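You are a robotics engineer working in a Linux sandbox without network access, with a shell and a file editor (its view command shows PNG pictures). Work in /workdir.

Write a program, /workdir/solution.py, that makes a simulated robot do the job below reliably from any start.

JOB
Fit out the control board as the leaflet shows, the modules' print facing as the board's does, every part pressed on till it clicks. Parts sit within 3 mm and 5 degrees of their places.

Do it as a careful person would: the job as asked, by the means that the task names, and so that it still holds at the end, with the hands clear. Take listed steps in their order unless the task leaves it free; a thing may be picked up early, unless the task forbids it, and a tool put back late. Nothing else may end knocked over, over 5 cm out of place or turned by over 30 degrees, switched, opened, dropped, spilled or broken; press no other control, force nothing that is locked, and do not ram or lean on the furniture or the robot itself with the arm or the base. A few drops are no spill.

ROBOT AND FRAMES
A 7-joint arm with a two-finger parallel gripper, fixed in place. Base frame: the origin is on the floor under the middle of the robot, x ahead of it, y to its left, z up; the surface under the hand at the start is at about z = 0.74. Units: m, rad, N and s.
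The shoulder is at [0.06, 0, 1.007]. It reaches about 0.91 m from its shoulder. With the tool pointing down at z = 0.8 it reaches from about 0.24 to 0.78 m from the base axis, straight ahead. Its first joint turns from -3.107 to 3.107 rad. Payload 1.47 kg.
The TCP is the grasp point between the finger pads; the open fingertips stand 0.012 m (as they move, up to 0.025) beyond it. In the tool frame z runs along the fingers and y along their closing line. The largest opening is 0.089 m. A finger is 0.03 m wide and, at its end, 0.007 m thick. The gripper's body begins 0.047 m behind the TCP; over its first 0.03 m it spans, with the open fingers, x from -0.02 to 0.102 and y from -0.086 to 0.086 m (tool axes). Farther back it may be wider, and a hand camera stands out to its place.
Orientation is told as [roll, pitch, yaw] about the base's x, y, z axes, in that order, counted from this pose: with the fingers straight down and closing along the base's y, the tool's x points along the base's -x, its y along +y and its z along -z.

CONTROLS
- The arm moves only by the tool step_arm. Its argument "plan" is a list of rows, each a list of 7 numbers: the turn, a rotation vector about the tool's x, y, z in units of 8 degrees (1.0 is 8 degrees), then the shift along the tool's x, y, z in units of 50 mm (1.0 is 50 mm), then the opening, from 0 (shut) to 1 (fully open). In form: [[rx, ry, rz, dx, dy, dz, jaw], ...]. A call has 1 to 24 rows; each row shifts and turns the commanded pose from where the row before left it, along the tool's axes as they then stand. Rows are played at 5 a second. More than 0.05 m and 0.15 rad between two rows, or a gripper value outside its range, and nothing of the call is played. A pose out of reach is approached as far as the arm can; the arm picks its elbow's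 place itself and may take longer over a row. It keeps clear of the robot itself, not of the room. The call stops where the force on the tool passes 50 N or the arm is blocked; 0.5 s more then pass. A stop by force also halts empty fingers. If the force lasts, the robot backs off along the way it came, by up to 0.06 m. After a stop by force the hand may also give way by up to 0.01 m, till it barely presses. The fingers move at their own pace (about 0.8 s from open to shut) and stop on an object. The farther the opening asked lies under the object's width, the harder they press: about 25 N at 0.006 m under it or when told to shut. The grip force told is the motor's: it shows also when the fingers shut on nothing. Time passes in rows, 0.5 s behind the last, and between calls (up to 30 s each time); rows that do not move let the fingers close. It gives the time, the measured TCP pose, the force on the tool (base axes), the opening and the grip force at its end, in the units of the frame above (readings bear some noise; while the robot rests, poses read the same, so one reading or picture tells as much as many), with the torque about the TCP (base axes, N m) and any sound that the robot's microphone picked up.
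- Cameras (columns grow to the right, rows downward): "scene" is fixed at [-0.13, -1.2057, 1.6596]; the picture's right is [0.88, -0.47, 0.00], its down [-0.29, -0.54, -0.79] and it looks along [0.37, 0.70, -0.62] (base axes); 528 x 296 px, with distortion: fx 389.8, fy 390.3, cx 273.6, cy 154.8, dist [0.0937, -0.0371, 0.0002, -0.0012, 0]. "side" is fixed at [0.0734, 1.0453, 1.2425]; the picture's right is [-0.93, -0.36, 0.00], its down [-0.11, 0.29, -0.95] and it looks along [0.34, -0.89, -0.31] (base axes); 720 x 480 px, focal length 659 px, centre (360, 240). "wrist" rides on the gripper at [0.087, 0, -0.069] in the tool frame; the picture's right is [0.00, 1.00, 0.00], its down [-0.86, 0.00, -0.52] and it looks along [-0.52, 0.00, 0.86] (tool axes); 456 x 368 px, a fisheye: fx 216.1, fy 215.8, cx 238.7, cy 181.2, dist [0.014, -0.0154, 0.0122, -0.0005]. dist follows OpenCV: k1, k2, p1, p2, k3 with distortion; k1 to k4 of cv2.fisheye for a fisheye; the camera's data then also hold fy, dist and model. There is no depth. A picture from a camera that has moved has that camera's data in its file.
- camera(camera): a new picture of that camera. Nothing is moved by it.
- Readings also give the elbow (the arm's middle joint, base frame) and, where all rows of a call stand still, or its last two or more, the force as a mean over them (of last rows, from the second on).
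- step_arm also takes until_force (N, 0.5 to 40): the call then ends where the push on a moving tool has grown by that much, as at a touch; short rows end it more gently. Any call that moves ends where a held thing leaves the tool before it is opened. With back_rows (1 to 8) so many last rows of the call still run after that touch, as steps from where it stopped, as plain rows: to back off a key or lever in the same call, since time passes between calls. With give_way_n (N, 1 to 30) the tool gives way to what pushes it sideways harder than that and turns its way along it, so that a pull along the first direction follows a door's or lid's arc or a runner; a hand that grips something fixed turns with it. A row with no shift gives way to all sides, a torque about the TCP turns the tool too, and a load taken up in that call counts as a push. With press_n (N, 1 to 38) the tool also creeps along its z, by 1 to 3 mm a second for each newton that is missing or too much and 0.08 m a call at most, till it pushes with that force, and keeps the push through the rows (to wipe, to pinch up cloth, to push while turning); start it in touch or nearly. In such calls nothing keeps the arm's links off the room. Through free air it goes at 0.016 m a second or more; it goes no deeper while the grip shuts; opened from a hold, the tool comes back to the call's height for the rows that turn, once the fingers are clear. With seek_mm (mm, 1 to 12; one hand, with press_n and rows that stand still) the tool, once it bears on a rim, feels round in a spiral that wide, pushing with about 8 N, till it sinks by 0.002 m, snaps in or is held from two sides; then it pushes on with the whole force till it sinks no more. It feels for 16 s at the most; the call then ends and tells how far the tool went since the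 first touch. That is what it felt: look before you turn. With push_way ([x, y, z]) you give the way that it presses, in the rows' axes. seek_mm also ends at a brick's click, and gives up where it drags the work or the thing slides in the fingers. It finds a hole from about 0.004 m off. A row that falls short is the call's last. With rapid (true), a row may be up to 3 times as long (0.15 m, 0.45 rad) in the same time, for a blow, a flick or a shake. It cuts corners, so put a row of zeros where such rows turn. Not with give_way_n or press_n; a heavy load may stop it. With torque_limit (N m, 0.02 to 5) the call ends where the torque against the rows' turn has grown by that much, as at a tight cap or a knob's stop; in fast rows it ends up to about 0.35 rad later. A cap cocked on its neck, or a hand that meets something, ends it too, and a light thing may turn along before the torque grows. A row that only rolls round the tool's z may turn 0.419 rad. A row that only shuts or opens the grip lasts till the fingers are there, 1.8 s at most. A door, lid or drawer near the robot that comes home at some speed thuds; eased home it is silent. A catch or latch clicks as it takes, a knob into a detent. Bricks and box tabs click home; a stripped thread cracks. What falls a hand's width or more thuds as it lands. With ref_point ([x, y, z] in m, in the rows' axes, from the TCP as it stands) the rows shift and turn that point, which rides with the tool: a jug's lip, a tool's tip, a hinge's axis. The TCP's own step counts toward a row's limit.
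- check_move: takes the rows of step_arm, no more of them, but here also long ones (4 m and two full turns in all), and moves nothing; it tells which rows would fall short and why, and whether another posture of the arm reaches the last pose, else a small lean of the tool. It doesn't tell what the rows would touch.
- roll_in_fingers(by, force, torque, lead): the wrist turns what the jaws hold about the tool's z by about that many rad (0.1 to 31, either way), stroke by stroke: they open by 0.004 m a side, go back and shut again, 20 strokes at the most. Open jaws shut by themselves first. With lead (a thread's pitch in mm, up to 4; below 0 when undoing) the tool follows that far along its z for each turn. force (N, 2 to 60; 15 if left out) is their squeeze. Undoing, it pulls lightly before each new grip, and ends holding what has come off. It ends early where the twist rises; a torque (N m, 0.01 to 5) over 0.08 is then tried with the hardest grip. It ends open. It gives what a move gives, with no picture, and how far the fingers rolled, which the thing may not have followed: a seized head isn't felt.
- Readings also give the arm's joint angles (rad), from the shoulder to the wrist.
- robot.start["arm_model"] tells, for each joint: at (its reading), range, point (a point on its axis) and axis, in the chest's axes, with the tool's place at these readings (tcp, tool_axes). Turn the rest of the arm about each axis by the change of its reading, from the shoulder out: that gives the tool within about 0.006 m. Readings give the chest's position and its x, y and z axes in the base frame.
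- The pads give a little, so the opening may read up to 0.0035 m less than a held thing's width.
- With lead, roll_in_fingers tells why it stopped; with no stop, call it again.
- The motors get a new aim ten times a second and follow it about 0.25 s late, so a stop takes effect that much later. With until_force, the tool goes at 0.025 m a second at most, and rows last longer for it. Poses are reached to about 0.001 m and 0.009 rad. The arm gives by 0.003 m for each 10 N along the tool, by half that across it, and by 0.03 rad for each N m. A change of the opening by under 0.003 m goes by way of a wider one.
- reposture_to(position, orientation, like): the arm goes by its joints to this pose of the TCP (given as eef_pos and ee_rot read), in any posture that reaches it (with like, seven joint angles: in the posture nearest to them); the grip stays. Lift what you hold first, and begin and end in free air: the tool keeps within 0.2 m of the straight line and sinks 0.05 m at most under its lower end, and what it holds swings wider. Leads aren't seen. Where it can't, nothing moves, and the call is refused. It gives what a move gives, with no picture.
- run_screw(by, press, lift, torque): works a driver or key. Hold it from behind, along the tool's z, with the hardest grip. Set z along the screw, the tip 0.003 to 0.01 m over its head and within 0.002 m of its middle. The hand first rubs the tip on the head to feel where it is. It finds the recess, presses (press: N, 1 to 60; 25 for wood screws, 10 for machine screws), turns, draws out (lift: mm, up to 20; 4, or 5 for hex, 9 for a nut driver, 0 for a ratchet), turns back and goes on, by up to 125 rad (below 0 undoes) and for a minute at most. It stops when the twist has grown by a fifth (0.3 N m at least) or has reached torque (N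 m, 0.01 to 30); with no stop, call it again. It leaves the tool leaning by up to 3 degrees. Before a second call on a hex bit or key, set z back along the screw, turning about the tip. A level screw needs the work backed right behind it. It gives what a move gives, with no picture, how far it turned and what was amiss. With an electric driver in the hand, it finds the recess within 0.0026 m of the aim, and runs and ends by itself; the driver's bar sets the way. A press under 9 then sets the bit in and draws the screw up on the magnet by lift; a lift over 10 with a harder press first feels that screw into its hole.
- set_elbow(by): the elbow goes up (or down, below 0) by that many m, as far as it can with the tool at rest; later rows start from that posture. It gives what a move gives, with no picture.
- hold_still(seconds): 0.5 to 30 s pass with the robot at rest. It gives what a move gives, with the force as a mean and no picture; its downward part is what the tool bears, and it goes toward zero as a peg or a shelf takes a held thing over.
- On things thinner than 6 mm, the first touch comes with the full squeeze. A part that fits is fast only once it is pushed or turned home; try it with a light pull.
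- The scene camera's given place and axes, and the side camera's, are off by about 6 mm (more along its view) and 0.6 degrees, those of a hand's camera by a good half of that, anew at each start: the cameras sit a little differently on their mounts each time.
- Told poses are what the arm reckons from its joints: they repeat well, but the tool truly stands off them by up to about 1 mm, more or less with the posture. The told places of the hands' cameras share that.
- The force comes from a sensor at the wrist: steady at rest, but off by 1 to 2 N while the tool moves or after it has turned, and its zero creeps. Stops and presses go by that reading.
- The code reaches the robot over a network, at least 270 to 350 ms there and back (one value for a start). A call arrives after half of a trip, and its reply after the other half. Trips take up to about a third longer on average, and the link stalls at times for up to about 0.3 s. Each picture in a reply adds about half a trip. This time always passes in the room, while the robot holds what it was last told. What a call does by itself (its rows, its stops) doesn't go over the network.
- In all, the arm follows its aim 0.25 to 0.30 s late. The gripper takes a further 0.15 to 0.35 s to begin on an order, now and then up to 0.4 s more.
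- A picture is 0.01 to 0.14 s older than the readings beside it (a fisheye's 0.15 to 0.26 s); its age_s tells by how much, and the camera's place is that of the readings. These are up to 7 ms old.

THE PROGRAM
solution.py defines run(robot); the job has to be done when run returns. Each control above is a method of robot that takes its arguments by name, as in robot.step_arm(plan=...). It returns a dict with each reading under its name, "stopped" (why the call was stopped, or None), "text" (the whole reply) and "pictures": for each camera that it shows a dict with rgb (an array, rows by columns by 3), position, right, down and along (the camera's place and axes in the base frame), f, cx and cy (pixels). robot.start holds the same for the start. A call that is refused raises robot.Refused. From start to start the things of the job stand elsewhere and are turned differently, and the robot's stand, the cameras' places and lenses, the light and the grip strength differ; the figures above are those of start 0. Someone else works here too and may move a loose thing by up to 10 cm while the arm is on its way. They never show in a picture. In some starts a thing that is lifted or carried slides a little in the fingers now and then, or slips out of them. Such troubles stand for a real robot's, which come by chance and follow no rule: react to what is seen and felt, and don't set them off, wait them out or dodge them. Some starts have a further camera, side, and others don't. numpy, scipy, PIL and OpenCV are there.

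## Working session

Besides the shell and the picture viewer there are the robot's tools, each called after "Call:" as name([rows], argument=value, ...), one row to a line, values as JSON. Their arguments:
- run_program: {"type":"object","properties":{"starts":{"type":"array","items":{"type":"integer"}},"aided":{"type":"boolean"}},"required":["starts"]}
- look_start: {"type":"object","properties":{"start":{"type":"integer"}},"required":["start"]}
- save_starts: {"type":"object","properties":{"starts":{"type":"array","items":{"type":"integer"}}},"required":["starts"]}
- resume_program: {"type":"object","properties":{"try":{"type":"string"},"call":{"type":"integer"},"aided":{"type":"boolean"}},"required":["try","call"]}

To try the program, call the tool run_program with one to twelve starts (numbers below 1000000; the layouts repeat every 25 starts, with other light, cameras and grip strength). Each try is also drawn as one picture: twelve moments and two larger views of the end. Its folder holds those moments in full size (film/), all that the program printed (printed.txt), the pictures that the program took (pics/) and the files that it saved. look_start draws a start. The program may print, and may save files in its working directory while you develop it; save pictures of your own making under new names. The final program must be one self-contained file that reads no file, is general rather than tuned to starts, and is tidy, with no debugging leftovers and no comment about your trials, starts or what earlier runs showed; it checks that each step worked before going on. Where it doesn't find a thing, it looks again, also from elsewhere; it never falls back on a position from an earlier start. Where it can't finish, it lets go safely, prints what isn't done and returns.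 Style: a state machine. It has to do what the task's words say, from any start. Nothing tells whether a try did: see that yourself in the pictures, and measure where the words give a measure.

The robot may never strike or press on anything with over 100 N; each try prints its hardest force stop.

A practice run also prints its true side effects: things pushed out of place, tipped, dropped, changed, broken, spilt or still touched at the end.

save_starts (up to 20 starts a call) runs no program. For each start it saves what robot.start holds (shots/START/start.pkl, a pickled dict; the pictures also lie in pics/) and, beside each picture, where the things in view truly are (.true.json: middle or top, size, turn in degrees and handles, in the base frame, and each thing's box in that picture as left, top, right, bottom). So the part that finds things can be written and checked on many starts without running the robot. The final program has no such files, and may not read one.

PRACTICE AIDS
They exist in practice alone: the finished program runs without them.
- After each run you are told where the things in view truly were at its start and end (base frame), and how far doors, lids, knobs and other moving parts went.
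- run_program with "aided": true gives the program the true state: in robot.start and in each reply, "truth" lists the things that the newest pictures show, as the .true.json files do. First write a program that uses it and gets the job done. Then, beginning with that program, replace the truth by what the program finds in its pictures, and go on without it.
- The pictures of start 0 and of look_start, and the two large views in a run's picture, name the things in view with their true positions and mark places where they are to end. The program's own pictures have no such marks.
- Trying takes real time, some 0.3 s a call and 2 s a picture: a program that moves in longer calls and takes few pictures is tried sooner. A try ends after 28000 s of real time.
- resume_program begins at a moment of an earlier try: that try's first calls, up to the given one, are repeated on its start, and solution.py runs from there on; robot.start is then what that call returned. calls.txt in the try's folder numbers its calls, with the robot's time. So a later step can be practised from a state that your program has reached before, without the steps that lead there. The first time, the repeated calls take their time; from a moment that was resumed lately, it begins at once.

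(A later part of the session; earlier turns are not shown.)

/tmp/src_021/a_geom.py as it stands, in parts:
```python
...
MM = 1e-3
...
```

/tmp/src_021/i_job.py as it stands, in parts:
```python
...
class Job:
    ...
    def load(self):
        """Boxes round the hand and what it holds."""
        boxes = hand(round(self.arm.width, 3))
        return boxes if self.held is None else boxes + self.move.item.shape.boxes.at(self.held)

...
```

Call:
run_program(starts=[360,279,519,545,571,598,624,653,676,702,731,760], aided=true)

```text
start 360: the program ran to its end; ended at 1007 s after 439 calls; force stops 0; side effects: none; picture: runs/021_start360/film.png
truly, at the start (base frame, m): circuit breaker middle [0.41, 0.408, 0.775], turned 28.0 degrees; power supply middle [0.333, -0.197, 0.776], turned -97.0 degrees; logic controller middle [0.497, -0.329, 0.771], turned -21.0 degrees; input module middle [0.421, -0.152, 0.769], turned 138.0 degrees; output module middle [0.71, -0.174, 0.769], turned 15.0 degrees; terminal block middle [0.625, 0.152, 0.762], turned 178.0 degrees; terminal block middle [0.618, -0.151, 0.762], turned 146.0 degrees; terminal block middle [0.315, 0.213, 0.762], turned 49.0 degrees; fuse base middle [0.376, 0.286, 0.756], turned -143.0 degrees; relay base middle [0.334, 0.549, 0.754], turned -15.0 degrees; relay base middle [0.502, 0.633, 0.754], turned 151.0 degrees; button board middle [0.313, -0.039, 0.76], turned 179.0 degrees; terminal plug middle [0.475, 0.419, 0.752], turned -47.0 degrees; terminal plug middle [0.498, 0.335, 0.752], turned 3.0 degrees; memory module middle [0.434, 0.482, 0.755], turned -178.0 degrees; relay middle [0.699, 0.473, 0.76], turned -40.0 degrees
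truly, at the end (base frame, m): circuit breaker middle [0.556, 0.204, 0.789], turned -90.0 degrees; power supply middle [0.556, 0.155, 0.79], turned -90.0 degrees; logic controller middle [0.556, 0.089, 0.785], turned -90.0 degrees; input module middle [0.556, 0.031, 0.783], turned -90.0 degrees; output module middle [0.556, -0.008, 0.783], turned -90.0 degrees; terminal block middle [0.444, 0.217, 0.776], turned -90.0 degrees; terminal block middle [0.444, 0.191, 0.776], turned -90.0 degrees; terminal block middle [0.444, 0.165, 0.776], turned -90.0 degrees; fuse base middle [0.444, 0.138, 0.77], turned -90.0 degrees; relay base middle [0.444, 0.104, 0.768], turned -90.0 degrees; relay base middle [0.444, 0.063, 0.768], turned -90.0 degrees; button board middle [0.444, 0.006, 0.774], turned -90.0 degrees; terminal plug middle [0.557, 0.027, 0.817], turned 90.0 degrees; terminal plug middle [0.557, -0.012, 0.817], turned 90.0 degrees; memory module middle [0.557, 0.066, 0.824], turned 91.0 degrees; relay middle [0.445, 0.063, 0.795], turned 90.0 degrees
All 18 parts have clicked home.
mounted 18 clock 1006.6 real 1458 {'SURVEY': 1, 'APPROACH': 22, 'SET_DOWN': 3, 'SEARCH': 2}

start 279: the program ran to its end; ended at 1202 s after 499 calls; force stops 0; side effects: none; picture: runs/021_start279/film.png
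truly, at the start (base frame, m): circuit breaker middle [0.336, 0.783, 0.775], turned -41.0 degrees; power supply middle [0.803, -0.084, 0.776], turned -145.0 degrees; logic controller middle [0.666, -0.002, 0.771], turned 165.0 degrees; input module middle [0.777, 0.156, 0.769], turned -149.0 degrees; output module middle [0.396, 0.155, 0.769], turned 111.0 degrees; terminal block middle [0.437, 0.633, 0.762], turned -86.0 degrees; terminal block middle [0.513, 0.06, 0.762], turned 111.0 degrees; terminal block middle [0.603, 0.392, 0.762], turned 156.0 degrees; fuse base middle [0.282, 0.489, 0.756], turned -78.0 degrees; relay base middle [0.241, 0.302, 0.754], turned -59.0 degrees; relay base middle [0.303, 0.276, 0.754], turned -35.0 degrees; button board middle [0.752, 0.051, 0.76], turned -123.0 degrees; terminal plug middle [0.094, 0.421, 0.752], turned -119.0 degrees; terminal plug middle [0.222, 0.649, 0.752], turned -48.0 degrees; memory module middle [0.419, 0.413, 0.755], turned -45.0 degrees; relay middle [0.354, 0.366, 0.755], turned -105.0 degrees
truly, at the end (base frame, m): circuit breaker middle [0.496, 0.361, 0.789], turned -45.0 degrees; power supply middle [0.531, 0.326, 0.79], turned -45.0 degrees; logic controller middle [0.578, 0.279, 0.785], turned -45.0 degrees; input module middle [0.619, 0.238, 0.783], turned -45.0 degrees; output module middle [0.646, 0.211, 0.783], turned -45.0 degrees; terminal block middle [0.408, 0.291, 0.776], turned -45.0 degrees; terminal block middle [0.426, 0.272, 0.776], turned -45.0 degrees; terminal block middle [0.445, 0.254, 0.776], turned -45.0 degrees; fuse base middle [0.464, 0.235, 0.77], turned -45.0 degrees; relay base middle [0.488, 0.211, 0.768], turned -45.0 degrees; relay base middle [0.517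, 0.182, 0.768], turned -45.0 degrees; button board middle [0.557, 0.142, 0.774], turned -45.0 degrees; terminal plug middle [0.623, 0.236, 0.817], turned -45.0 degrees; terminal plug middle [0.649, 0.209, 0.817], turned 134.0 degrees; memory module middle [0.595, 0.263, 0.824], turned 135.0 degrees; relay middle [0.517, 0.182, 0.795], turned 135.0 degrees
All 18 parts have clicked home.
mounted 18 clock 1202.0 real 1687 {'SURVEY': 1, 'APPROACH': 24, 'SET_DOWN': 7, 'RETRY': 2, 'SEARCH': 2}

start 519: the program ran to its end; ended at 1221 s after 499 calls; force stops 0; side effects: none; picture: runs/021_start519/film.png
truly, at the start (base frame, m): circuit breaker middle [0.258, 0.316, 0.775], turned -83.0 degrees; power supply middle [0.84, 0.009, 0.776], turned -176.0 degrees; logic controller middle [0.809, -0.12, 0.771], turned -82.0 degrees; input module middle [0.848, -0.22, 0.769], turned -175.0 degrees; output module middle [0.542, 0.018, 0.769], turned -175.0 degrees; terminal block middle [0.41, 0.236, 0.762], turned 150.0 degrees; terminal block middle [0.765, 0.066, 0.762], turned -32.0 degrees; terminal block middle [0.457, 0.124, 0.762], turned 46.0 degrees; fuse base middle [0.349, 0.278, 0.756], turned 101.0 degrees; relay base middle [0.261, 0.599, 0.754], turned -41.0 degrees; relay base middle [0.191, 0.474, 0.754], turned -20.0 degrees; button board middle [0.694, -0.063, 0.76], turned -106.0 degrees; terminal plug middle [0.549, 0.374, 0.759], turned 85.0 degrees; terminal plug middle [0.626, 0.388, 0.752], turned -105.0 degrees; memory module middle [0.572, 0.52, 0.755], turned -66.0 degrees; relay middle [0.407, 0.4, 0.76], turned -81.0 degrees
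truly, at the end (base frame, m): circuit breaker middle [0.567, 0.29, 0.789], turned -45.0 degrees; power supply middle [0.602, 0.255, 0.79], turned -45.0 degrees; logic controller middle [0.649, 0.208, 0.785], turned -45.0 degrees; input module middle [0.69, 0.167, 0.783], turned -45.0 degrees; output module middle [0.717, 0.141, 0.783], turned -45.0 degrees; terminal block middle [0.479, 0.22, 0.776], turned -45.0 degrees; terminal block middle [0.497, 0.202, 0.776], turned -45.0 degrees; terminal block middle [0.516, 0.183, 0.776], turned -45.0 degrees; fuse base middle [0.535, 0.164, 0.77], turned -45.0 degrees; relay base middle [0.559, 0.14, 0.768], turned -45.0 degrees; relay base middle [0.587, 0.111, 0.768], turned -45.0 degrees; button board middle [0.628, 0.071, 0.774], turned -45.0 degrees; terminal plug middle [0.721, 0.137, 0.818], turned -45.0 degrees; terminal plug middle [0.693, 0.165, 0.817], turned -45.0 degrees; memory module middle [0.666, 0.192, 0.824], turned 135.0 degrees; relay middle [0.559, 0.14, 0.795], turned 135.0 degrees
All 18 parts have clicked home.
mounted 18 clock 1221.1 real 1744 {'SURVEY': 1, 'SEARCH': 3, 'APPROACH': 25, 'SET_DOWN': 7}

start 545: the program ran to its end; ended at 1256 s after 528 calls; force stops 0; side effects: none; picture: runs/021_start545/film.png
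truly, at the start (base frame, m): circuit breaker middle [0.094, 0.444, 0.775], turned -49.0 degrees; power supply middle [0.506, 0.058, 0.776], turned 150.0 degrees; logic controller middle [0.914, 0.127, 0.771], turned -10.0 degrees; input module middle [0.721, -0.033, 0.769], turned -171.0 degrees; output module middle [0.82, -0.059, 0.769], turned 148.0 degrees; terminal block middle [0.128, 0.684, 0.762], turned 10.0 degrees; terminal block middle [0.656, 0.177, 0.762], turned 70.0 degrees; terminal block middle [0.28, 0.268, 0.762], turned 91.0 degrees; fuse base middle [0.265, 0.355, 0.756], turned 179.0 degrees; relay base middle [0.373, 0.451, 0.754], turned 24.0 degrees; relay base middle [0.104, 0.571, 0.754], turned -121.0 degrees; button board middle [0.621, 0.015, 0.76], turned -160.0 degrees; terminal plug middle [0.228, 0.581, 0.752], turned 156.0 degrees; terminal plug middle [0.59, 0.426, 0.752], turned -6.0 degrees; memory module middle [0.416, 0.659, 0.755], turned -93.0 degrees; relay middle [0.206, 0.434, 0.76], turned -165.0 degrees
truly, at the end (base frame, m): circuit breaker middle [0.461, 0.396, 0.789], turned -45.0 degrees; power supply middle [0.496, 0.362, 0.79], turned -45.0 degrees; logic controller middle [0.542, 0.315, 0.785], turned -45.0 degrees; input module middle [0.584, 0.273, 0.783], turned -45.0 degrees; output module middle [0.611, 0.246, 0.783], turned -45.0 degrees; terminal block middle [0.373, 0.326, 0.776], turned -45.0 degrees; terminal block middle [0.391, 0.308, 0.776], turned -45.0 degrees; terminal block middle [0.41, 0.289, 0.776], turned -45.0 degrees; fuse base middle [0.428, 0.27, 0.77], turned -45.0 degrees; relay base middle [0.452, 0.246, 0.768], turned -45.0 degrees; relay base middle [0.481, 0.217, 0.768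], turned -45.0 degrees; button board middle [0.521, 0.177, 0.774], turned -45.0 degrees; terminal plug middle [0.587, 0.271, 0.817], turned 135.0 degrees; terminal plug middle [0.614, 0.244, 0.817], turned -45.0 degrees; memory module middle [0.559, 0.299, 0.824], turned -45.0 degrees; relay middle [0.482, 0.218, 0.795], turned -45.0 degrees
All 18 parts have clicked home.
mounted 18 clock 1256.1 real 1759 {'SURVEY': 1, 'APPROACH': 26, 'SET_DOWN': 6, 'SEARCH': 4}

start 571: the program ran to its end; ended at 1926 s after 752 calls; force stops 0; side effects: none; picture: runs/021_start571/film.png
truly, at the start (base frame, m): circuit breaker middle [0.444, 0.508, 0.775], turned 137.0 degrees; power supply middle [0.485, -0.182, 0.776], turned 179.0 degrees; logic controller middle [0.337, -0.312, 0.771], turned -178.0 degrees; input module middle [0.709, -0.197, 0.769], turned 96.0 degrees; output module middle [0.375, -0.454, 0.769], turned -53.0 degrees; terminal block middle [0.391, 0.23, 0.762], turned 99.0 degrees; terminal block middle [0.597, -0.341, 0.762], turned 67.0 degrees; terminal block middle [0.28, 0.221, 0.762], turned 43.0 degrees; fuse base middle [0.692, 0.424, 0.756], turned 51.0 degrees; relay base middle [0.437, 0.287, 0.754], turned -174.0 degrees; relay base middle [0.332, 0.443, 0.754], turned -132.0 degrees; button board middle [0.347, -0.195, 0.76], turned -168.0 degrees; terminal plug middle [0.516, 0.34, 0.747], turned 1.0 degrees; terminal plug middle [0.659, 0.336, 0.752], turned -48.0 degrees; memory module middle [0.659, 0.288, 0.755], turned -129.0 degrees; relay middle [0.469, 0.363, 0.76], turned -3.0 degrees
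truly, at the end (base frame, m): circuit breaker middle [0.506, 0.154, 0.789], turned -90.0 degrees; power supply middle [0.506, 0.105, 0.79], turned -90.0 degrees; logic controller middle [0.506, 0.039, 0.785], turned -90.0 degrees; input module middle [0.506, -0.019, 0.783], turned -90.0 degrees; output module middle [0.506, -0.058, 0.783], turned -90.0 degrees; terminal block middle [0.394, 0.167, 0.776], turned -90.0 degrees; terminal block middle [0.394, 0.141, 0.776], turned -91.0 degrees; terminal block middle [0.394, 0.115, 0.776], turned -90.0 degrees; fuse base middle [0.394, 0.088, 0.77], turned -90.0 degrees; relay base middle [0.394, 0.054, 0.768], turned -90.0 degrees; relay base middle [0.394, 0.014, 0.768], turned -90.0 degrees; button board middle [0.394, -0.043, 0.774], turned -90.0 degrees; terminal plug middle [0.506, -0.062, 0.817], turned -90.0 degrees; terminal plug middle [0.506, -0.023, 0.817], turned -90.0 degrees; memory module middle [0.507, 0.016, 0.824], turned 90.0 degrees; relay middle [0.394, 0.014, 0.795], turned 90.0 degrees
All 18 parts have clicked home.
mounted 18 clock 1925.7 real 2479 {'SURVEY': 1, 'APPROACH': 32, 'SEARCH': 12, 'SET_DOWN': 10}

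start 598: the program ran to its end; ended at 1097 s after 451 calls; force stops 0; side effects: none; picture: runs/021_start598/film.png
truly, at the start (base frame, m): circuit breaker middle [0.683, -0.047, 0.775], turned 7.0 degrees; power supply middle [0.401, -0.62, 0.776], turned 71.0 degrees; logic controller middle [0.393, -0.523, 0.771], turned 28.0 degrees; input module middle [0.394, -0.744, 0.769], turned 82.0 degrees; output module middle [0.299, -0.298, 0.769], turned 125.0 degrees; terminal block middle [0.348, -0.03, 0.762], turned 17.0 degrees; terminal block middle [0.533, -0.559, 0.762], turned 50.0 degrees; terminal block middle [0.287, -0.22, 0.762], turned 131.0 degrees; fuse base middle [0.291, 0.145, 0.756], turned -85.0 degrees; relay base middle [0.766, 0.087, 0.754], turned -12.0 degrees; relay base middle [0.472, 0.217, 0.754], turned -169.0 degrees; button board middle [0.301, -0.498, 0.76], turned 102.0 degrees; terminal plug middle [0.743, 0.185, 0.752], turned -10.0 degrees; terminal plug middle [0.459, -0.024, 0.752], turned -9.0 degrees; memory module middle [0.43, 0.098, 0.755], turned -123.0 degrees; relay middle [0.503, 0.124, 0.752], turned -178.0 degrees
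truly, at the end (base frame, m): circuit breaker middle [0.506, -0.197, 0.789], turned -90.0 degrees; power supply middle [0.506, -0.246, 0.79], turned -90.0 degrees; logic controller middle [0.506, -0.312, 0.785], turned -90.0 degrees; input module middle [0.506, -0.37, 0.783], turned -90.0 degrees; output module middle [0.506, -0.408, 0.783], turned -90.0 degrees; terminal block middle [0.394, -0.183, 0.776], turned -90.0 degrees; terminal block middle [0.394, -0.209, 0.776], turned -90.0 degrees; terminal block middle [0.394, -0.235, 0.776], turned -89.0 degrees; fuse base middle [0.394, -0.262, 0.77], turned -90.0 degrees; relay base middle [0.394, -0.297, 0.768], turned -90.0 degrees; relay base middle [0.394, -0.337, 0.768], turned -90.0 degrees; button board middle [0.394, -0.394, 0.774], turned -90.0 degrees; terminal plug middle [0.506, -0.412, 0.817], turned -90.0 degrees; terminal plug middle [0.506, -0.374, 0.817], turned 90.0 degrees; memory module middle [0.506, -0.335, 0.824], turned -90.0 degrees; relay middle [0.394, -0.337, 0.795], turned -90.0 degrees
All 18 parts have clicked home.
mounted 18 clock 1097.1 real 1620 {'SURVEY': 1, 'APPROACH': 22, 'SET_DOWN': 4, 'RETRY': 1, 'SEARCH': 1}

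start 624: the program ran to its end; ended at 877 s after 388 calls; force stops 0; side effects: none; picture: runs/021_start624/film.png
truly, at the start (base frame, m): circuit breaker middle [0.343, 0.438, 0.775], turned -168.0 degrees; power supply middle [0.464, -0.166, 0.776], turned 46.0 degrees; logic controller middle [0.281, -0.051, 0.771], turned -17.0 degrees; input module middle [0.368, -0.395, 0.769], turned -56.0 degrees; output module middle [0.677, -0.2, 0.769], turned -141.0 degrees; terminal block middle [0.458, 0.455, 0.762], turned 29.0 degrees; terminal block middle [0.398, -0.288, 0.762], turned 99.0 degrees; terminal block middle [0.65, 0.331, 0.762], turned 107.0 degrees; fuse base middle [0.459, 0.262, 0.756], turned -171.0 degrees; relay base middle [0.377, 0.278, 0.754], turned -52.0 degrees; relay base middle [0.767, 0.402, 0.754], turned 158.0 degrees; button board middle [0.337, -0.208, 0.76], turned -47.0 degrees; terminal plug middle [0.383, 0.376, 0.752], turned -24.0 degrees; terminal plug middle [0.271, 0.208, 0.752], turned 119.0 degrees; memory module middle [0.443, 0.327, 0.755], turned -146.0 degrees; relay middle [0.597, 0.213, 0.76], turned 37.0 degrees
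truly, at the end (base frame, m): circuit breaker middle [0.506, 0.155, 0.789], turned -90.0 degrees; power supply middle [0.506, 0.105, 0.79], turned -90.0 degrees; logic controller middle [0.506, 0.039, 0.785], turned -90.0 degrees; input module middle [0.506, -0.019, 0.783], turned -90.0 degrees; output module middle [0.506, -0.058, 0.783], turned -90.0 degrees; terminal block middle [0.394, 0.167, 0.776], turned -91.0 degrees; terminal block middle [0.394, 0.141, 0.776], turned -90.0 degrees; terminal block middle [0.394, 0.115, 0.776], turned -90.0 degrees; fuse base middle [0.394, 0.088, 0.77], turned -90.0 degrees; relay base middle [0.394, 0.054, 0.768], turned -90.0 degrees; relay base middle [0.394, 0.013, 0.768], turned -90.0 degrees; button board middle [0.394, -0.044, 0.774], turned -90.0 degrees; terminal plug middle [0.507, -0.062, 0.817], turned -90.0 degrees; terminal plug middle [0.506, -0.023, 0.817], turned 90.0 degrees; memory module middle [0.507, 0.016, 0.824], turned -90.0 degrees; relay middle [0.395, 0.054, 0.795], turned 90.0 degrees
All 18 parts have clicked home.
mounted 18 clock 876.9 real 1262 {'SURVEY': 1, 'APPROACH': 20, 'SET_DOWN': 2}

start 653: the program ran to its end; ended at 1081 s after 461 calls; force stops 0; side effects: none; picture: runs/021_start653/film.png
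truly, at the start (base frame, m): circuit breaker middle [0.371, 0.014, 0.775], turned 155.0 degrees; power supply middle [0.343, -0.413, 0.776], turned 77.0 degrees; logic controller middle [0.504, -0.557, 0.771], turned 55.0 degrees; input module middle [0.514, -0.396, 0.769], turned 82.0 degrees; output module middle [0.596, -0.221, 0.769], turned -114.0 degrees; terminal block middle [0.296, 0.088, 0.762], turned -112.0 degrees; terminal block middle [0.539, -0.667, 0.762], turned 116.0 degrees; terminal block middle [0.323, 0.208, 0.762], turned 25.0 degrees; fuse base middle [0.315, -0.154, 0.756], turned -154.0 degrees; relay base middle [0.722, 0.129, 0.754], turned -134.0 degrees; relay base middle [0.479, 0.324, 0.754], turned -21.0 degrees; button board middle [0.319, -0.553, 0.76], turned 169.0 degrees; terminal plug middle [0.467, 0.052, 0.752], turned 94.0 degrees; terminal plug middle [0.284, 0.145, 0.752], turned 119.0 degrees; memory module middle [0.464, 0.092, 0.755], turned -131.0 degrees; relay middle [0.409, 0.08, 0.76], turned -142.0 degrees
truly, at the end (base frame, m): circuit breaker middle [0.506, -0.096, 0.789], turned -90.0 degrees; power supply middle [0.506, -0.146, 0.79], turned -90.0 degrees; logic controller middle [0.506, -0.212, 0.785], turned -90.0 degrees; input module middle [0.506, -0.27, 0.783], turned -90.0 degrees; output module middle [0.506, -0.308, 0.783], turned -90.0 degrees; terminal block middle [0.394, -0.083, 0.776], turned -90.0 degrees; terminal block middle [0.394, -0.109, 0.776], turned -90.0 degrees; terminal block middle [0.394, -0.135, 0.776], turned -90.0 degrees; fuse base middle [0.394, -0.162, 0.77], turned -91.0 degrees; relay base middle [0.394, -0.197, 0.768], turned -90.0 degrees; relay base middle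 [0.394, -0.237, 0.768], turned -90.0 degrees; button board middle [0.394, -0.294, 0.774], turned -90.0 degrees; terminal plug middle [0.506, -0.274, 0.817], turned 90.0 degrees; terminal plug middle [0.506, -0.312, 0.817], turned -90.0 degrees; memory module middle [0.506, -0.235, 0.825], turned -90.0 degrees; relay middle [0.394, -0.237, 0.795], turned -90.0 degrees
All 18 parts have clicked home.
mounted 18 clock 1080.4 real 1578 {'SURVEY': 1, 'APPROACH': 23, 'SEARCH': 2, 'SET_DOWN': 4}

start 676: the program ran to its end; ended at 1217 s after 509 calls; force stops 0; side effects: none; picture: runs/021_start676/film.png
truly, at the start (base frame, m): circuit breaker middle [0.512, 0.661, 0.775], turned 95.0 degrees; power supply middle [0.769, 0.158, 0.776], turned 40.0 degrees; logic controller middle [0.741, -0.194, 0.771], turned 132.0 degrees; input module middle [0.658, -0.164, 0.769], turned 133.0 degrees; output module middle [0.361, 0.117, 0.769], turned -99.0 degrees; terminal block middle [0.53, 0.387, 0.762], turned 27.0 degrees; terminal block middle [0.653, 0.005, 0.762], turned -32.0 degrees; terminal block middle [0.469, 0.038, 0.762], turned -71.0 degrees; fuse base middle [0.453, 0.519, 0.756], turned -144.0 degrees; relay base middle [0.293, 0.324, 0.754], turned -154.0 degrees; relay base middle [0.36, 0.273, 0.754], turned 119.0 degrees; button board middle [0.556, -0.088, 0.76], turned -43.0 degrees; terminal plug middle [0.23, 0.455, 0.752], turned -101.0 degrees; terminal plug middle [0.722, 0.196, 0.752], turned 21.0 degrees; memory module middle [0.094, 0.445, 0.755], turned 24.0 degrees; relay middle [0.207, 0.649, 0.76], turned 2.0 degrees
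truly, at the end (base frame, m): circuit breaker middle [0.497, 0.29, 0.789], turned -45.0 degrees; power supply middle [0.531, 0.255, 0.79], turned -45.0 degrees; logic controller middle [0.578, 0.208, 0.785], turned -45.0 degrees; input module middle [0.619, 0.167, 0.783], turned -45.0 degrees; output module middle [0.646, 0.14, 0.783], turned -45.0 degrees; terminal block middle [0.408, 0.22, 0.776], turned -45.0 degrees; terminal block middle [0.426, 0.202, 0.776], turned -45.0 degrees; terminal block middle [0.444, 0.183, 0.776], turned -45.0 degrees; fuse base middle [0.464, 0.164, 0.77], turned -45.0 degrees; relay base middle [0.488, 0.14, 0.768], turned -45.0 degrees; relay base middle [0.517, 0.111, 0.768], turned -45.0 degrees; button board middle [0.557, 0.071, 0.774], turned -45.0 degrees; terminal plug middle [0.649, 0.138, 0.817], turned -45.0 degrees; terminal plug middle [0.622, 0.165, 0.817], turned 135.0 degrees; memory module middle [0.595, 0.192, 0.824], turned -45.0 degrees; relay middle [0.517, 0.111, 0.795], turned 135.0 degrees
All 18 parts have clicked home.
mounted 18 clock 1217.3 real 1719 {'SURVEY': 1, 'APPROACH': 24, 'SET_DOWN': 3, 'SEARCH': 4}

start 702: the program ran to its end; ended at 1391 s after 578 calls; force stops 0; side effects: none; picture: runs/021_start702/film.png
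truly, at the start (base frame, m): circuit breaker middle [0.22, 0.498, 0.775], turned -65.0 degrees; power supply middle [0.853, -0.204, 0.776], turned 5.0 degrees; logic controller middle [0.763, 0.129, 0.771], turned 27.0 degrees; input module middle [0.638, -0.173, 0.769], turned -148.0 degrees; output module middle [0.7, -0.019, 0.769], turned 102.0 degrees; terminal block middle [0.233, 0.377, 0.762], turned -45.0 degrees; terminal block middle [0.86, -0.119, 0.762], turned -121.0 degrees; terminal block middle [0.402, 0.069, 0.762], turned 28.0 degrees; fuse base middle [0.22, 0.295, 0.756], turned -124.0 degrees; relay base middle [0.396, 0.62, 0.754], turned -175.0 degrees; relay base middle [0.247, 0.638, 0.754], turned -14.0 degrees; button board middle [0.522, -0.034, 0.76], turned 143.0 degrees; terminal plug middle [0.53, 0.446, 0.752], turned -113.0 degrees; terminal plug middle [0.643, 0.322, 0.752], turned -36.0 degrees; memory module middle [0.352, 0.401, 0.755], turned -140.0 degrees; relay middle [0.183, 0.348, 0.76], turned -124.0 degrees
truly, at the end (base frame, m): circuit breaker middle [0.496, 0.29, 0.789], turned -45.0 degrees; power supply middle [0.531, 0.255, 0.79], turned -45.0 degrees; logic controller middle [0.578, 0.208, 0.785], turned -45.0 degrees; input module middle [0.619, 0.167, 0.783], turned -45.0 degrees; output module middle [0.646, 0.14, 0.783], turned -45.0 degrees; terminal block middle [0.408, 0.22, 0.776], turned -45.0 degrees; terminal block middle [0.426, 0.202, 0.776], turned -46.0 degrees; terminal block middle [0.445, 0.183, 0.776], turned -45.0 degrees; fuse base middle [0.464, 0.164, 0.77], turned -45.0 degrees; relay base middle [0.488, 0.14, 0.768], turned -45.0 degrees; relay base middle [0.517, 0.111, 0.768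], turned -45.0 degrees; button board middle [0.557, 0.071, 0.774], turned -45.0 degrees; terminal plug middle [0.649, 0.138, 0.817], turned 135.0 degrees; terminal plug middle [0.622, 0.165, 0.817], turned -45.0 degrees; memory module middle [0.595, 0.192, 0.824], turned 135.0 degrees; relay middle [0.488, 0.14, 0.795], turned -45.0 degrees
All 18 parts have clicked home.
mounted 18 clock 1390.7 real 1900 {'SURVEY': 1, 'APPROACH': 27, 'SET_DOWN': 5, 'SEARCH': 6}

start 731: the program ran to its end; ended at 1224 s after 508 calls; force stops 0; side effects: none; picture: runs/021_start731/film.png
truly, at the start (base frame, m): circuit breaker middle [0.368, 0.427, 0.775], turned 122.0 degrees; power supply middle [0.764, 0.072, 0.776], turned -139.0 degrees; logic controller middle [0.785, -0.009, 0.771], turned 53.0 degrees; input module middle [0.837, 0.124, 0.769], turned 108.0 degrees; output module middle [0.694, 0.146, 0.769], turned -123.0 degrees; terminal block middle [0.221, 0.371, 0.762], turned 167.0 degrees; terminal block middle [0.689, 0.002, 0.762], turned 143.0 degrees; terminal block middle [0.293, 0.572, 0.762], turned -92.0 degrees; fuse base middle [0.498, 0.549, 0.756], turned 125.0 degrees; relay base middle [0.327, 0.482, 0.754], turned 160.0 degrees; relay base middle [0.298, 0.348, 0.754], turned -145.0 degrees; button board middle [0.564, 0.003, 0.76], turned -3.0 degrees; terminal plug middle [0.48, 0.45, 0.747], turned 139.0 degrees; terminal plug middle [0.719, 0.293, 0.752], turned -123.0 degrees; memory module middle [0.339, 0.732, 0.755], turned -65.0 degrees; relay middle [0.193, 0.499, 0.76], turned -123.0 degrees
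truly, at the end (base frame, m): circuit breaker middle [0.496, 0.361, 0.789], turned -45.0 degrees; power supply middle [0.532, 0.325, 0.79], turned -45.0 degrees; logic controller middle [0.578, 0.279, 0.785], turned -45.0 degrees; input module middle [0.619, 0.238, 0.783], turned -45.0 degrees; output module middle [0.646, 0.211, 0.783], turned -45.0 degrees; terminal block middle [0.408, 0.291, 0.776], turned -45.0 degrees; terminal block middle [0.426, 0.272, 0.776], turned -45.0 degrees; terminal block middle [0.444, 0.254, 0.776], turned -45.0 degrees; fuse base middle [0.464, 0.235, 0.77], turned -45.0 degrees; relay base middle [0.488, 0.211, 0.768], turned -45.0 degrees; relay base middle [0.517, 0.182, 0.768], turned -45.0 degrees; button board middle [0.557, 0.142, 0.774], turned -45.0 degrees; terminal plug middle [0.649, 0.209, 0.817], turned 135.0 degrees; terminal plug middle [0.622, 0.236, 0.817], turned -45.0 degrees; memory module middle [0.595, 0.263, 0.824], turned -45.0 degrees; relay middle [0.517, 0.183, 0.795], turned -45.0 degrees
All 18 parts have clicked home.
mounted 18 clock 1223.3 real 1675 {'SURVEY': 1, 'APPROACH': 26, 'SEARCH': 3, 'SET_DOWN': 7}

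start 760: the program ran to its end; ended at 938 s after 393 calls; force stops 0; side effects: none; picture: runs/021_start760/film.png
truly, at the start (base frame, m): circuit breaker middle [0.41, 0.408, 0.775], turned 28.0 degrees; power supply middle [0.333, -0.197, 0.776], turned -97.0 degrees; logic controller middle [0.497, -0.329, 0.771], turned -21.0 degrees; input module middle [0.421, -0.152, 0.769], turned 138.0 degrees; output module middle [0.71, -0.174, 0.769], turned 15.0 degrees; terminal block middle [0.625, 0.152, 0.762], turned 178.0 degrees; terminal block middle [0.618, -0.151, 0.762], turned 146.0 degrees; terminal block middle [0.315, 0.213, 0.762], turned 49.0 degrees; fuse base middle [0.376, 0.286, 0.756], turned -143.0 degrees; relay base middle [0.334, 0.549, 0.754], turned -15.0 degrees; relay base middle [0.502, 0.633, 0.754], turned 151.0 degrees; button board middle [0.313, -0.039, 0.76], turned 179.0 degrees; terminal plug middle [0.475, 0.419, 0.752], turned -47.0 degrees; terminal plug middle [0.498, 0.335, 0.752], turned 3.0 degrees; memory module middle [0.434, 0.482, 0.755], turned -178.0 degrees; relay middle [0.699, 0.473, 0.76], turned -40.0 degrees
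truly, at the end (base frame, m): circuit breaker middle [0.556, 0.204, 0.789], turned -90.0 degrees; power supply middle [0.556, 0.155, 0.79], turned -90.0 degrees; logic controller middle [0.556, 0.089, 0.785], turned -90.0 degrees; input module middle [0.556, 0.031, 0.783], turned -90.0 degrees; output module middle [0.556, -0.007, 0.783], turned -90.0 degrees; terminal block middle [0.444, 0.217, 0.776], turned -90.0 degrees; terminal block middle [0.444, 0.191, 0.776], turned -90.0 degrees; terminal block middle [0.444, 0.165, 0.776], turned -90.0 degrees; fuse base middle [0.444, 0.138, 0.77], turned -90.0 degrees; relay base middle [0.444, 0.104, 0.768], turned -90.0 degrees; relay base middle [0.444, 0.063, 0.768], turned -90.0 degrees; button board middle [0.444, 0.007, 0.774], turned -90.0 degrees; terminal plug middle [0.557, -0.011, 0.817], turned -91.0 degrees; terminal plug middle [0.557, 0.027, 0.817], turned -90.0 degrees; memory module middle [0.557, 0.066, 0.824], turned -90.0 degrees; relay middle [0.445, 0.064, 0.795], turned 90.0 degrees
All 18 parts have clicked home.
mounted 18 clock 938.0 real 1381 {'SURVEY': 1, 'APPROACH': 20, 'RETRY': 1, 'SET_DOWN': 2}
```

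```bash
cd /workdir/dev; ./D '021*'; cat Q; ./Q '021*' | cut -c1-200 | head -70
```

```text
== 021_start279
blue terminal: 196M OK tf
yellow terminal: 214M R R .81 260M OK
relay K2: 424t1 relay.75 456M OK
== 021_start360
relay K1: 310M pf .00 .67 332t1 .75 368M OK
== 021_start519
 S input.70 input.72
fuse: 413t1 .81 443t1 .86 475M OK I
== 021_start545
fuse base: 204M SLIP tf .00 .75 231t2 .73 262t1 .83 296M pf .00 .86 320M OK
== 021_start571
power supply: 49M SLIP tf .00 .68 76t2 .79 109t1 .79 141M SLIP tf .00 .67 169t2 .78 202t1 .80 234M OK
logic controller: 251M SLIP .88 277M OK
fuse base: 388t0 405M SLIP tf .21 .83 433t1 .79 463t1 .87 496M OK
output plug: 582t1 input.79 613t1 input.86 645M OK
== 021_start598
cream relay base: 266M R OK
relay K2: 378t1 relay.74 411M OK
== 021_start624

== 021_start653
logic controller: 66t0 SLIP tf .84 93t1 .90 125M OK
== 021_start676
power supply: 65t0 pf .71 89t0 105M OK
fuse base: 237M SLIP .78 263t1 SLIP .77 289t1 .84 322M OK
== 021_start702
power supply: 47t0 63M SLIP tf .00 .70 90M .73 115M OK
red terminal: 188M touch .74 214M touch .75 237t0 255M OK
relay K2: 473t1 relay.75 504t1 relay.74 539M OK
== 021_start731
power supply: 48M touch .77 71M OK
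output plug: 329t1 input.75 359t1 input.84 391M OK
== 021_start760
black relay base: 192M R OK
#!/bin/bash
# unusual lines only
for d in /workdir/runs/$1; do echo "== $(basename $d)"; /workdir/dev/L $(basename $d) | grep -v -e ' seat ' -e 'part True' -e 'grasp w.*LIFT' -e '16} off.*heard snap' -e 'hold 0\.[2-9]. \[-\?[01]\.[0-9]\? -\?0\.[0-9]\? -\?[01]\.[0-9]\? -\?0\.[0-9]\? -\?[012]\.' -e 'MOUNT' -e READ_KEY -e notch -e FIND_BOARD -e INSPECT -e FINISH -e SET_DOWN -e 'REGRIP t0' -e 'travel True' -e 'until_force: 3.0} off \[[^ ]* [^ ]* -\?[01]\.' -e '^#[0-9] .*SURVEY' -e 'missing \[\]' | sed -e 's/array//g' -e 's/heard None//' -e 's/stopped in row//'| cut -c1-${W:-130}; done
== 021_start279
 #41 {until_force: 6.0} off [0.9 1.3 12. 0.2 -0.2 0. ] F [-0.3, -0.5, 0.7] w 0.0358   6: touch
 #44 hold 0.75 [-0.1 1.9 -12. 0.4 0. 0. ] TRUE d[1.2 0.7 1.2] yaw0 tilt0
 travel False 0 None
 #227 {press_n: 16} off [0.5 0.3 5.3 0. 0.3 -0.4] F [-4.6, -4.1, 14.1] w 0.0499  
 #229 {press_n: 16, seek_mm: 3} off [0.4 0.2 4.3 3.1 1.8 0.1] F [-0.1, 0.1, 0.5] w 0.0499   6: it sank and bears again, or is held
#229 561s RETRY 
#233 569s RETRY 
 LOSE yellow terminal [360. 460. 740.]
#241 587s SEARCH 
 anywhere yellow terminal 0.81 (([359.4, 460.4, 740. ]), up, ([0., 0., 1.]))
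 #312 hold 0.19 [0. 0. 0. -0. 0. -0.] TRUE d[-0. 0.4 0.9] yaw-0 tilt0
 #347 hold 0.67 [1. -0.1 -5. 0. -0.8 -0. ] TRUE d[-0.2 0.3 0.8] yaw-0 tilt0
#424 1024s APPROACH relay K2 REGRIP t1 w24 o40 lean-30 at [340.1 369.9 772.7]
 REFUSED reposture_to it found no way there; nothing moved
 LOSE relay K2 [360. 420. 740.]
#440 1061s SEARCH 
 anywhere relay K1 0.75 (([360.4, 421.7, 740. ]), up, ([0., 0., 1.]))
 #469 {press_n: 16} off [0.5 1.7 6.9 0.6 -0.2 0.2] F [-3.7, -1.2, 15.2] w 0.0294  
 #471 {press_n: 16, seek_mm: 3} off [1.7 0.2 0.1 0.3 0.3 0.4] F [-0.2, 0.8, 0.1] w 0.0294 heard snap  6: it sank and bears again, 
 #485 hold 0.58 [1. -0.1 -4.3 0. -3. 0. ] 
#499 1202s REPORT 
== 021_start360
 #219 hold 0.79 [0.1 1. 0.2 -0. 0. 0. ] TRUE d[-0.5 -1.1 -0.9] yaw-179 tilt0
 #314 part False 0.04 [0. 0. 0. 0. 0. 0.] 
 LOSE relay K1 [361.7 485.3 777.9]
#316 726s SEARCH 
 anywhere relay K1 0.00 
 anywhere relay K1 0.67 (([345.2, 394.3, 752. ]), up, ([-1., 0., 0.]))
#332 752s APPROACH relay K1 REGRIP t1 w30 o46 lean-30 at [355.5 426.7 772.4]
 LOSE relay K1 [500. -140. 740.]
#350 808s SEARCH 
 anywhere relay K1 0.75 (([500.5, -140.1, 740. ]), up, ([0., 0., 1.]))
#439 1007s REPORT 
== 021_start519
 anywhere input plug 0.70 (([548.1, 374.5, 745.9]), up, ([0.1, 0. , 1. ]))
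 board [600.3 176.7 740. -0.1 0.1 -45. ] C [1. 2.5 2.4 -0. 0. -0.1] missing [output plug] cpu 33
#30 48s SEARCH 
 anywhere input plug 0.72 (([548.3, 378.4, 747.1]), up, ([0.2, 0. , 1. ]))
 #63 hold 0.73 [-1.4 0.5 -4.6 -0. 1.7 -0.1] TRUE d[-0. 0.6 0.3] yaw0 tilt1
 #77 hold 0.63 [-0.7 0.4 -7.5 -0.1 -0.1 0. ] TRUE d[0.5 0.7 0.4] yaw0 tilt0
 #124 hold 0.80 [1. 0.4 -15.4 -0. -0.1 -0.1] TRUE d[-1.6 0.1 -0. ] yaw-0 tilt1
 #138 hold 0.81 [-0.4 0.4 -3.9 -0.1 0.7 0. ] TRUE d[0. 0. 0.6] yaw0 tilt0
 #306 {press_n: 16} off [1. 0.5 2.2 0.4 0.2 -0. ] F [-6.8, -1.6, 13.9] w 0.0501  
 #307 {press_n: 23} off [0.5 0.4 0.1 0.2 0.1 -0. ] F [-11.6, -1.9, 23.0] w 0.0501 heard snap 
 #336 hold 0.14 [-0. -0. 0. 0. 0. -0.] TRUE d[-2.2 0.3 -3.1] yaw-0 tilt9
 #338 hold 0.18 [-0. -0. -0. 0. 0. 0.] TRUE d[-2.1 0.9 -3.5] yaw-0 tilt8
 #390 {press_n: 16} off [0.9 1.7 6.8 0.2 -0.1 0. ] F [-4.8, -1.6, 15.1] w 0.0297  
 #392 {press_n: 16, seek_mm: 3} off [2.2 0.1 0. 0.2 -0.2 -0.1] F [-0.5, 0.7, 0.4] w 0.0297 heard snap  6: it sank and bears again,
 #409 {press_n: 16} off [2. 3.8 6.6 0.6 -0.2 0.5] F [-4.5, -0.9, 16.5] w 0.0297  
 #411 {press_n: 16, seek_mm: 3} off [1.6 -0.3 -0.1 -0.2 0.7 0.6] F [-0.7, -0.2, 0.3] w 0.0297 heard snap  6: it sank and bears aga
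#413 1027s APPROACH fuse REGRIP t1 w30 o46 lean7 at [657.2 323.2 769.2]
 LOSE fuse [430.1 331.1 747. ]
#427 1062s SEARCH 
 anywhere fuse 0.81 (([429.5, 331.6, 747. ]), up, ([1., 0., 0.]))
#443 1088s APPROACH fuse REGRIP t1 w30 o46 lean-30 at [450.6 350.5 773. ]
 LOSE fuse [440. 340. 740.]
#459 1134s SEARCH 
 anywhere fuse 0.86 (([440.9, 341. , 740. ]), up, ([0., 0., 1.]))
#499 1221s REPORT 
== 021_start545
 #196 hold 0.61 [0.3 -0. -4.2 0. -1.4 -0. ] TRUE d[-0.9 -0.5 0.8] yaw-0 tilt0
 #212 reposture_to {} off [-85.9 28.7 104.2 -0.2 -0.1 -68. ] F [0.1, 0.3, 0.0] w 0.0 heard thud the held thing left the tool; the 
 travel False 1 [431. 267.9 885.6]
 LOSE fuse base [388.5 351.1 858.3]
#214 524s SEARCH 
 anywhere fuse base 0.00 
 anywhere fuse base 0.75 (([323.3, 440.1, 771. ]), up, ([0., 0., -1.]))
#231 555s APPROACH fuse base REGRIP t2 w20 o30 lean-30 at [318.6 446.5 772.3]
 LOSE fuse base [285.1 504.2 765. ]
```

```bash
cd /workdir/dev; cat D | head -30; W=150 ./Q '021_start702' | sed -n 1,40p; W=150 ./Q '021_start731' | sed -n 1,10p; W=150 ./Q '021_start760'; W=150 ./Q '021_start598' | head; W=150 ./L 021_start519 '#32[0-9]' 14 | tail -16; tail -5 ../runs/021_start519/log.txt
```

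```text
#!/usr/bin/env python
import sys,re,glob
for f in sorted(glob.glob(f'/workdir/runs/{sys.argv[1]}/log.txt')):
    print('==',f.split('/')[-2]); out=''; cur=None
    for l in open(f):
        l=re.sub(' +',' ',l)
        if m:=re.match(r'#(\d+) \S+ APPROACH (.*) (MOUNT|REGRIP t\d)',l):
            if m[2]!=cur: out+=f'\n{m[2]}:'; cur=m[2]
            out+=f' {m[1]}'+('M' if m[3]=='MOUNT' else m[3][-2:])
        elif 'TESTDROP' in l: out+=' SEATDROP' if 'seat' in l else ' DROP'
        elif 'ASSIST' in l: out+=' ASSIST'
        elif 'NOTRUTH' in l: out+=' nt'
        elif 'left the tool' in l: out+=' SLIP'
        elif m:=re.match(r' anywhere (.*?) (\d\.\d\d)',l): out+=' '+('' if m[1]==cur else m[1][:5])+m[2][1:]
        elif m:=re.match(r'#(\d+) \S+ (SURVEY|RETRY|NUDGE|INSPECT)',l): out+=' '+m[2][0]
        elif 'part False' in l: out+=' pf'
        elif 'until_force\': 6.0} off F' in l: out+=' touch'
        elif 'CHOOSE' in l and 'grasp' in l: out+=' miss'
        elif 'heard snap' in l: out+=' OK'
        elif 'travel False' in l: out+=' tf'
        elif 'Traceback' in l: out+=' CRASH'
        elif (m:=re.match(r' LOSE (.*?) \[',l)) and m[1]!=cur: out+=' -'+m[1][:5]
    print('\n'.join(x[:520] for x in out.split('\n') if not re.fullmatch(r'.*:( \d+t\d)* \d+M OK( I)?| S',x)))
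== 021_start702
 #71 reposture_to {} off [-93. 11.9 103.2 0. 0.1 -13. ] F [-0.9, 1.3, 0.6] w 0.0 heard thud the held thing left the tool; the commanded pose is now th
 travel False 1 [530.6 254.9 912.3]
 LOSE power supply [473.3 329.1 857.2]
#73 182s SEARCH 
 anywhere power supply 0.00 
 anywhere power supply 0.70 (([293.4, 450.8, 740. ]), up, ([0., 0., 1.]))
 #97 {until_force: 10} off [-305.6 -29.2 106.2 0.3 -0.1 -45.7] F [0.2, 0.0, -0.2] w 0.0395 heard thud 
 LOSE power supply [293.9 450.3 860.5]
#99 259s SEARCH 
 anywhere power supply 0.73 (([294. , 448.3, 740. ]), up, ([0., 0., 1.]))
 #145 {until_force: 6.0} off [-0.9 0.4 8.9 0. 0.3 -0.1] F [0.7, 0.7, -1.9] w 0.0499   1: touch
 #193 {until_force: 6.0} off F [0.0, 0.1, 1.0] w 0.0663   9: touch
 LOSE red terminal [233. 376.9 788.6]
#195 497s SEARCH 
 anywhere red terminal 0.74 (([232.4, 377.1, 740. ]), up, ([0., 0., 1.]))
 #219 {until_force: 6.0} off F [-0.1, -0.3, 1.0] w 0.0663   9: touch
 LOSE red terminal [232.6 377.3 788.6]
#221 557s SEARCH 
 anywhere red terminal 0.75 (([232.2, 377. , 740. ]), up, ([0., 0., 1.]))
 #283 hold 0.71 [-0. -1.3 -0.6 0.1 -0. -0. ] TRUE d[-0.8 1.4 0.1] yaw-0 tilt0
 #469 {press_n: 16} off [-0.1 1.8 6.3 0.2 0. -0.1] F [-4.9, -1.8, 15.7] w 0.0296  
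 #471 {press_n: 16, seek_mm: 3} off [1.6 0.4 -0.3 0.4 -0.3 0.3] F [0.9, 0.1, 1.0] w 0.0296 heard snap  6: it sank and bears again, or is
#473 1147s APPROACH relay K2 REGRIP t1 w30 o46 lean0 at [305.9 175.8 767.6]
 LOSE relay K2 [352.5 376.1 752. ]
#488 1190s SEARCH 
 anywhere relay K1 0.75 (([352.9, 376.7, 752. ]), up, ([-1., 0., 0.]))
#504 1220s APPROACH relay K2 REGRIP t1 w30 o46 lean52 at [331.4 348.8 770.7]
 REFUSED reposture_to it found no way there; nothing moved
 REFUSED reposture_to it found no way there; nothing moved
 LOSE relay K2 [340. 360. 740.]
#522 1269s SEARCH 
 anywhere relay K1 0.74 (([341. , 357.9, 740. ]), up, ([0., 0., 1.]))
#578 1391s REPORT 
== 021_start731
 #53 {until_force: 6.0} off F [0.2, 0.4, 0.8] w 0.0563   12: touch
 LOSE power supply [754.8 63.3 797.2]
#55 136s SEARCH 
 anywhere power supply 0.77 (([763.9, 71.3, 740. ]), up, ([0., 0., 1.]))
 #238 hold 0.14 [0. 0. 0. -0. 0. -0.] TRUE d[-0.4 0.1 0.4] yaw0 tilt0
#329 806s APPROACH output plug REGRIP t1 w35 o51 lean-22 at [480.7 448.6 775.5]
 LOSE output plug [352.8 410. 747. ]
#343 841s SEARCH 
 anywhere input plug 0.75 (([352.5, 409.4, 747. ]), up, ([-1., 0., 0.]))
== 021_start760
 #207 {press_n: 16} off [0.1 0.3 6.1 -0.1 0.1 0.3] F [-8.1, -2.0, 16.7] w 0.05  
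 #209 {press_n: 16, seek_mm: 3} off [-2.2 -7.3 5.8 0.3 -0.1 0. ] F [-2.1, -2.5, 10.3] w 0.05  
#209 510s RETRY 
#393 938s REPORT 
== 021_start598
 #79 {press_n: 16} off [0.3 0.3 4.5 0.5 0.2 -0. ] F [-6.1, 3.4, 13.0] w 0.0499  
 #81 {press_n: 16, seek_mm: 3} off [-0.5 0.2 1.8 0.4 -0.9 -0.1] F [-0.5, -0.3, 0.6] w 0.0499 heard snap  6: it sank and bears again, or 
 #129 {press_n: 16} off [0.4 0.3 4. 0.6 0.2 -0.1] F [-4.3, 4.3, 15.9] w 0.0499  
 #131 {press_n: 16, seek_mm: 3} off [-0. 0.4 1.4 0. 0.4 0. ] F [1.1, 0.7, 0.1] w 0.0499 heard snap  6: it sank and bears again, or is he
 #225 hold 0.08 [0. 0. 0. 0. -0. -0.] TRUE d[-1.1 0.1 -0.2] yaw-0 tilt0
 #279 {press_n: 16} off [0.7 -0.3 6.1 0.3 0.1 0.1] F [-6.7, 3.8, 15.3] w 0.0499  
 #281 {press_n: 16, seek_mm: 3} off [0.2 -0.4 5.1 3.1 0.2 -0.1] F [-0.9, -0.2, 0.4] w 0.0499   6: it sank and bears again, or 
#281 705s RETRY 
 #308 {press_n: 16} off [0.6 -0.6 3. -0.1 -0.2 0.1] F [-4.6, 3.2, 12.5] w 0.0499  
 #320 hold 0.51 [0.7 -0.1 -0. 0. -0.1 0. ] TRUE d[-0.4 0.6 -0.4] yaw0 tilt0
 seat 0.85 [0.5 -0.5 -0. 0. ] part [-0.3 0.3 50.9 0. -0.1 -0.3]
 #322 hold 0.38 [0.1 -0. 0. 0. -0.1 0. ] TRUE d[0. 0.3 -0.4] yaw-0 tilt0
 seat 0.86 [0.1 -0.2 -0. -0. ] part [0.3 -0.4 19.9 0.1 -0.2 0.2]
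 #324 {press_n: 16} off [2.2 0.9 0.9 0.1 -0.1 0.1] F [-6.2, -2.7, 16.9] w 0.0348 heard snap 
#327 819s APPROACH output plug MOUNT w35 o51 lean12 at [549.5 373.4 783.5]
 #329 part True 0.48 [0.5 -0.5 -0.1 -0.1 -0. -0.4] TRUE d[-2.2 -0.1 0.3] yaw1 tilt3
 #331 part True 0.30 [-0.2 0.1 0. 0.1 0. 0.3] TRUE d[-2. -0.1 0.2] yaw0 tilt3
 grasp w 0.0351 27.0 LIFT
 #336 hold 0.14 [-0. -0. 0. 0. 0. -0.] TRUE d[-2.2 0.3 -3.1] yaw-0 tilt9
 seat 0.74 [0.8 -0.1 0. -0.1] part [-1.6 0.1 50.6 -0. 0.1 0.1]
 #338 hold 0.18 [-0. -0. -0. 0. 0. 0.] TRUE d[-2.1 0.9 -3.5] yaw-0 tilt8
 seat 0.77 [0.3 -0.3 -0. -0. ] part [0.4 -0.2 20.1 0.1 -0.3 0. ]
 #340 {press_n: 16} off [4.2 1.1 5.5 0.3 -0.3 -0. ] F [0.8, -2.2, 7.9] w 0.0348 heard snap 
#343 854s APPROACH memory module REGRIP t0 w10 o26 lean-7 at [569.5 518.4 772.9]
      seat 0.85 [ 0.3  0.2  0.  -0.1] part [-0.7  0.3 20.1  0.2  0.1 -0.2]
    #488 step_arm {'press_n': 16} off [ 0.9  0.4 -0.  -0.2  0.3 -0. ] F [-8.2, -2.7, 16.3] w 0.03 heard snap 
#491 1204s INSPECT 
#498 1217s FINISH 
#499 1221s REPORT 
```

```bash
cd /workdir/dev; export OMP_NUM_THREADS=1; python - <<'EOF'
exec(open('/workdir/dev/lib.py').read())
ims=[]
for run,ks in (('021_start702',(193,219)),('021_start731',(53,))):
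    R,S=pickle.load(open(f'/workdir/runs/{run}/calls.pkl','rb'))
    for k in ks:
        s=S[max(j for j in S if j<k)]; mv=s['move']
        print(run,k,mv[0],'goal',mv[1][:3,3]/MM,'at',np.array(R[k][2]['eef_pos'])/MM,'rows',len(R[k][1]['plan']),R[k][2]['stopped'][:40],R[k][2]['joint angles'],R[k-2][2]['joint angles'],R[k][2]['force'],R[k-2][2]['force'],R[k][2]['wrist_torque'],mv[3:5])
        ims.append(R[k-1][2]['pictures']['wrist']['rgb'])
cv2.imwrite('/tmp/a.png',np.hstack(ims)[...,::-1])
EOF
./L 021_start702 '#188' 4; ./L 021_start702 '#214' 4;  ./L 021_start731 '#48' 4
```

```text
021_start702 193 red terminal goal [232.08 377.12 788.61] at [234.  378.4 792.6] rows 9 stopped in row 9: the force on the tool  [1.045, 0.145, 0.093, 2.443, -0.021, 0.553, -1.194] [1.052, 0.061, 0.091, 2.436, -0.007, 0.644, -1.203] [0.0, 0.1, 1.0] [0.1, -0.3, -0.2] [-0.05, 0.03, 0.0] (0.05, 0.066)
021_start702 219 red terminal goal [232.41 377.11 788.61] at [233.7 378.1 792.4] rows 9 stopped in row 9: the force on the tool  [1.189, 0.145, -0.047, 2.442, 0.016, 0.559, 1.927] [1.196, 0.063, -0.054, 2.429, 0.007, 0.651, 1.936] [-0.1, -0.3, 1.0] [-0.1, -0.1, -0.1] [0.02, 0.01, 0.0] (0.05, 0.066)
021_start731 53 power supply goal [755.04  63.81 797.22] at [756.7  64.5 814.9] rows 13 stopped in row 12: the force on the tool [0.089, 1.004, 0.009, 0.96, -0.012, 1.169, -0.606] [0.087, 0.976, 0.009, 0.916, -0.009, 1.244, -0.609] [0.2, 0.4, 0.8] [0.1, 0.0, -0.1] [0.0, -0.01, 0.01] (0.05, 0.056)
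 #188 notch side -1 True dist 0.18
#188 482s APPROACH red terminal MOUNT w50 o66 lean0 at [232.1 377.1 788.6]
 #190 part True 0.71 [0.2 0.2 0. 0. 0. 0.1] TRUE d[0.5 0.3 0.5] yaw0 tilt0
 #192 part True 0.77 [0.6 0.3 0. 0. 0. 0. ] TRUE d[-0.1 0. 0.5] yaw0 tilt0
 #193 {until_force: 6.0} off F [0.0, 0.1, 1.0] w 0.0663 heard None stopped in row 9: touch
 #214 notch side -1 True dist 0.18
#214 543s APPROACH red terminal MOUNT w50 o66 lean0 at [232.4 377.1 788.6]
 #216 part True 0.70 [0.1 0.1 0. 0. 0. 0.1] TRUE d[0.4 0.2 0.5] yaw0 tilt0
 #218 part True 0.80 [-0.2 0.2 0. 0. 0. -0.1] TRUE d[0.6 0.1 0.5] yaw1 tilt0
 #219 {until_force: 6.0} off F [-0.1, -0.3, 1.0] w 0.0663 heard None stopped in row 9: touch
#48 120s APPROACH power supply MOUNT w50 o56 lean0 at [755. 63.8 797.2]
 #50 part True 0.79 [-0.4 0.4 0. 0. 0. 0.8] TRUE d[0.3 -0.8 0.5] yaw-0 tilt0
 #52 part True 0.64 [1. -0.2 0. 0. 0. -0.6] TRUE d[-0.6 -0.7 0.5] yaw0 tilt0
 #53 {until_force: 6.0} off F [0.2, 0.4, 0.8] w 0.0563 heard None stopped in row 12: touch
 LOSE power supply [754.8 63.3 797.2]
```

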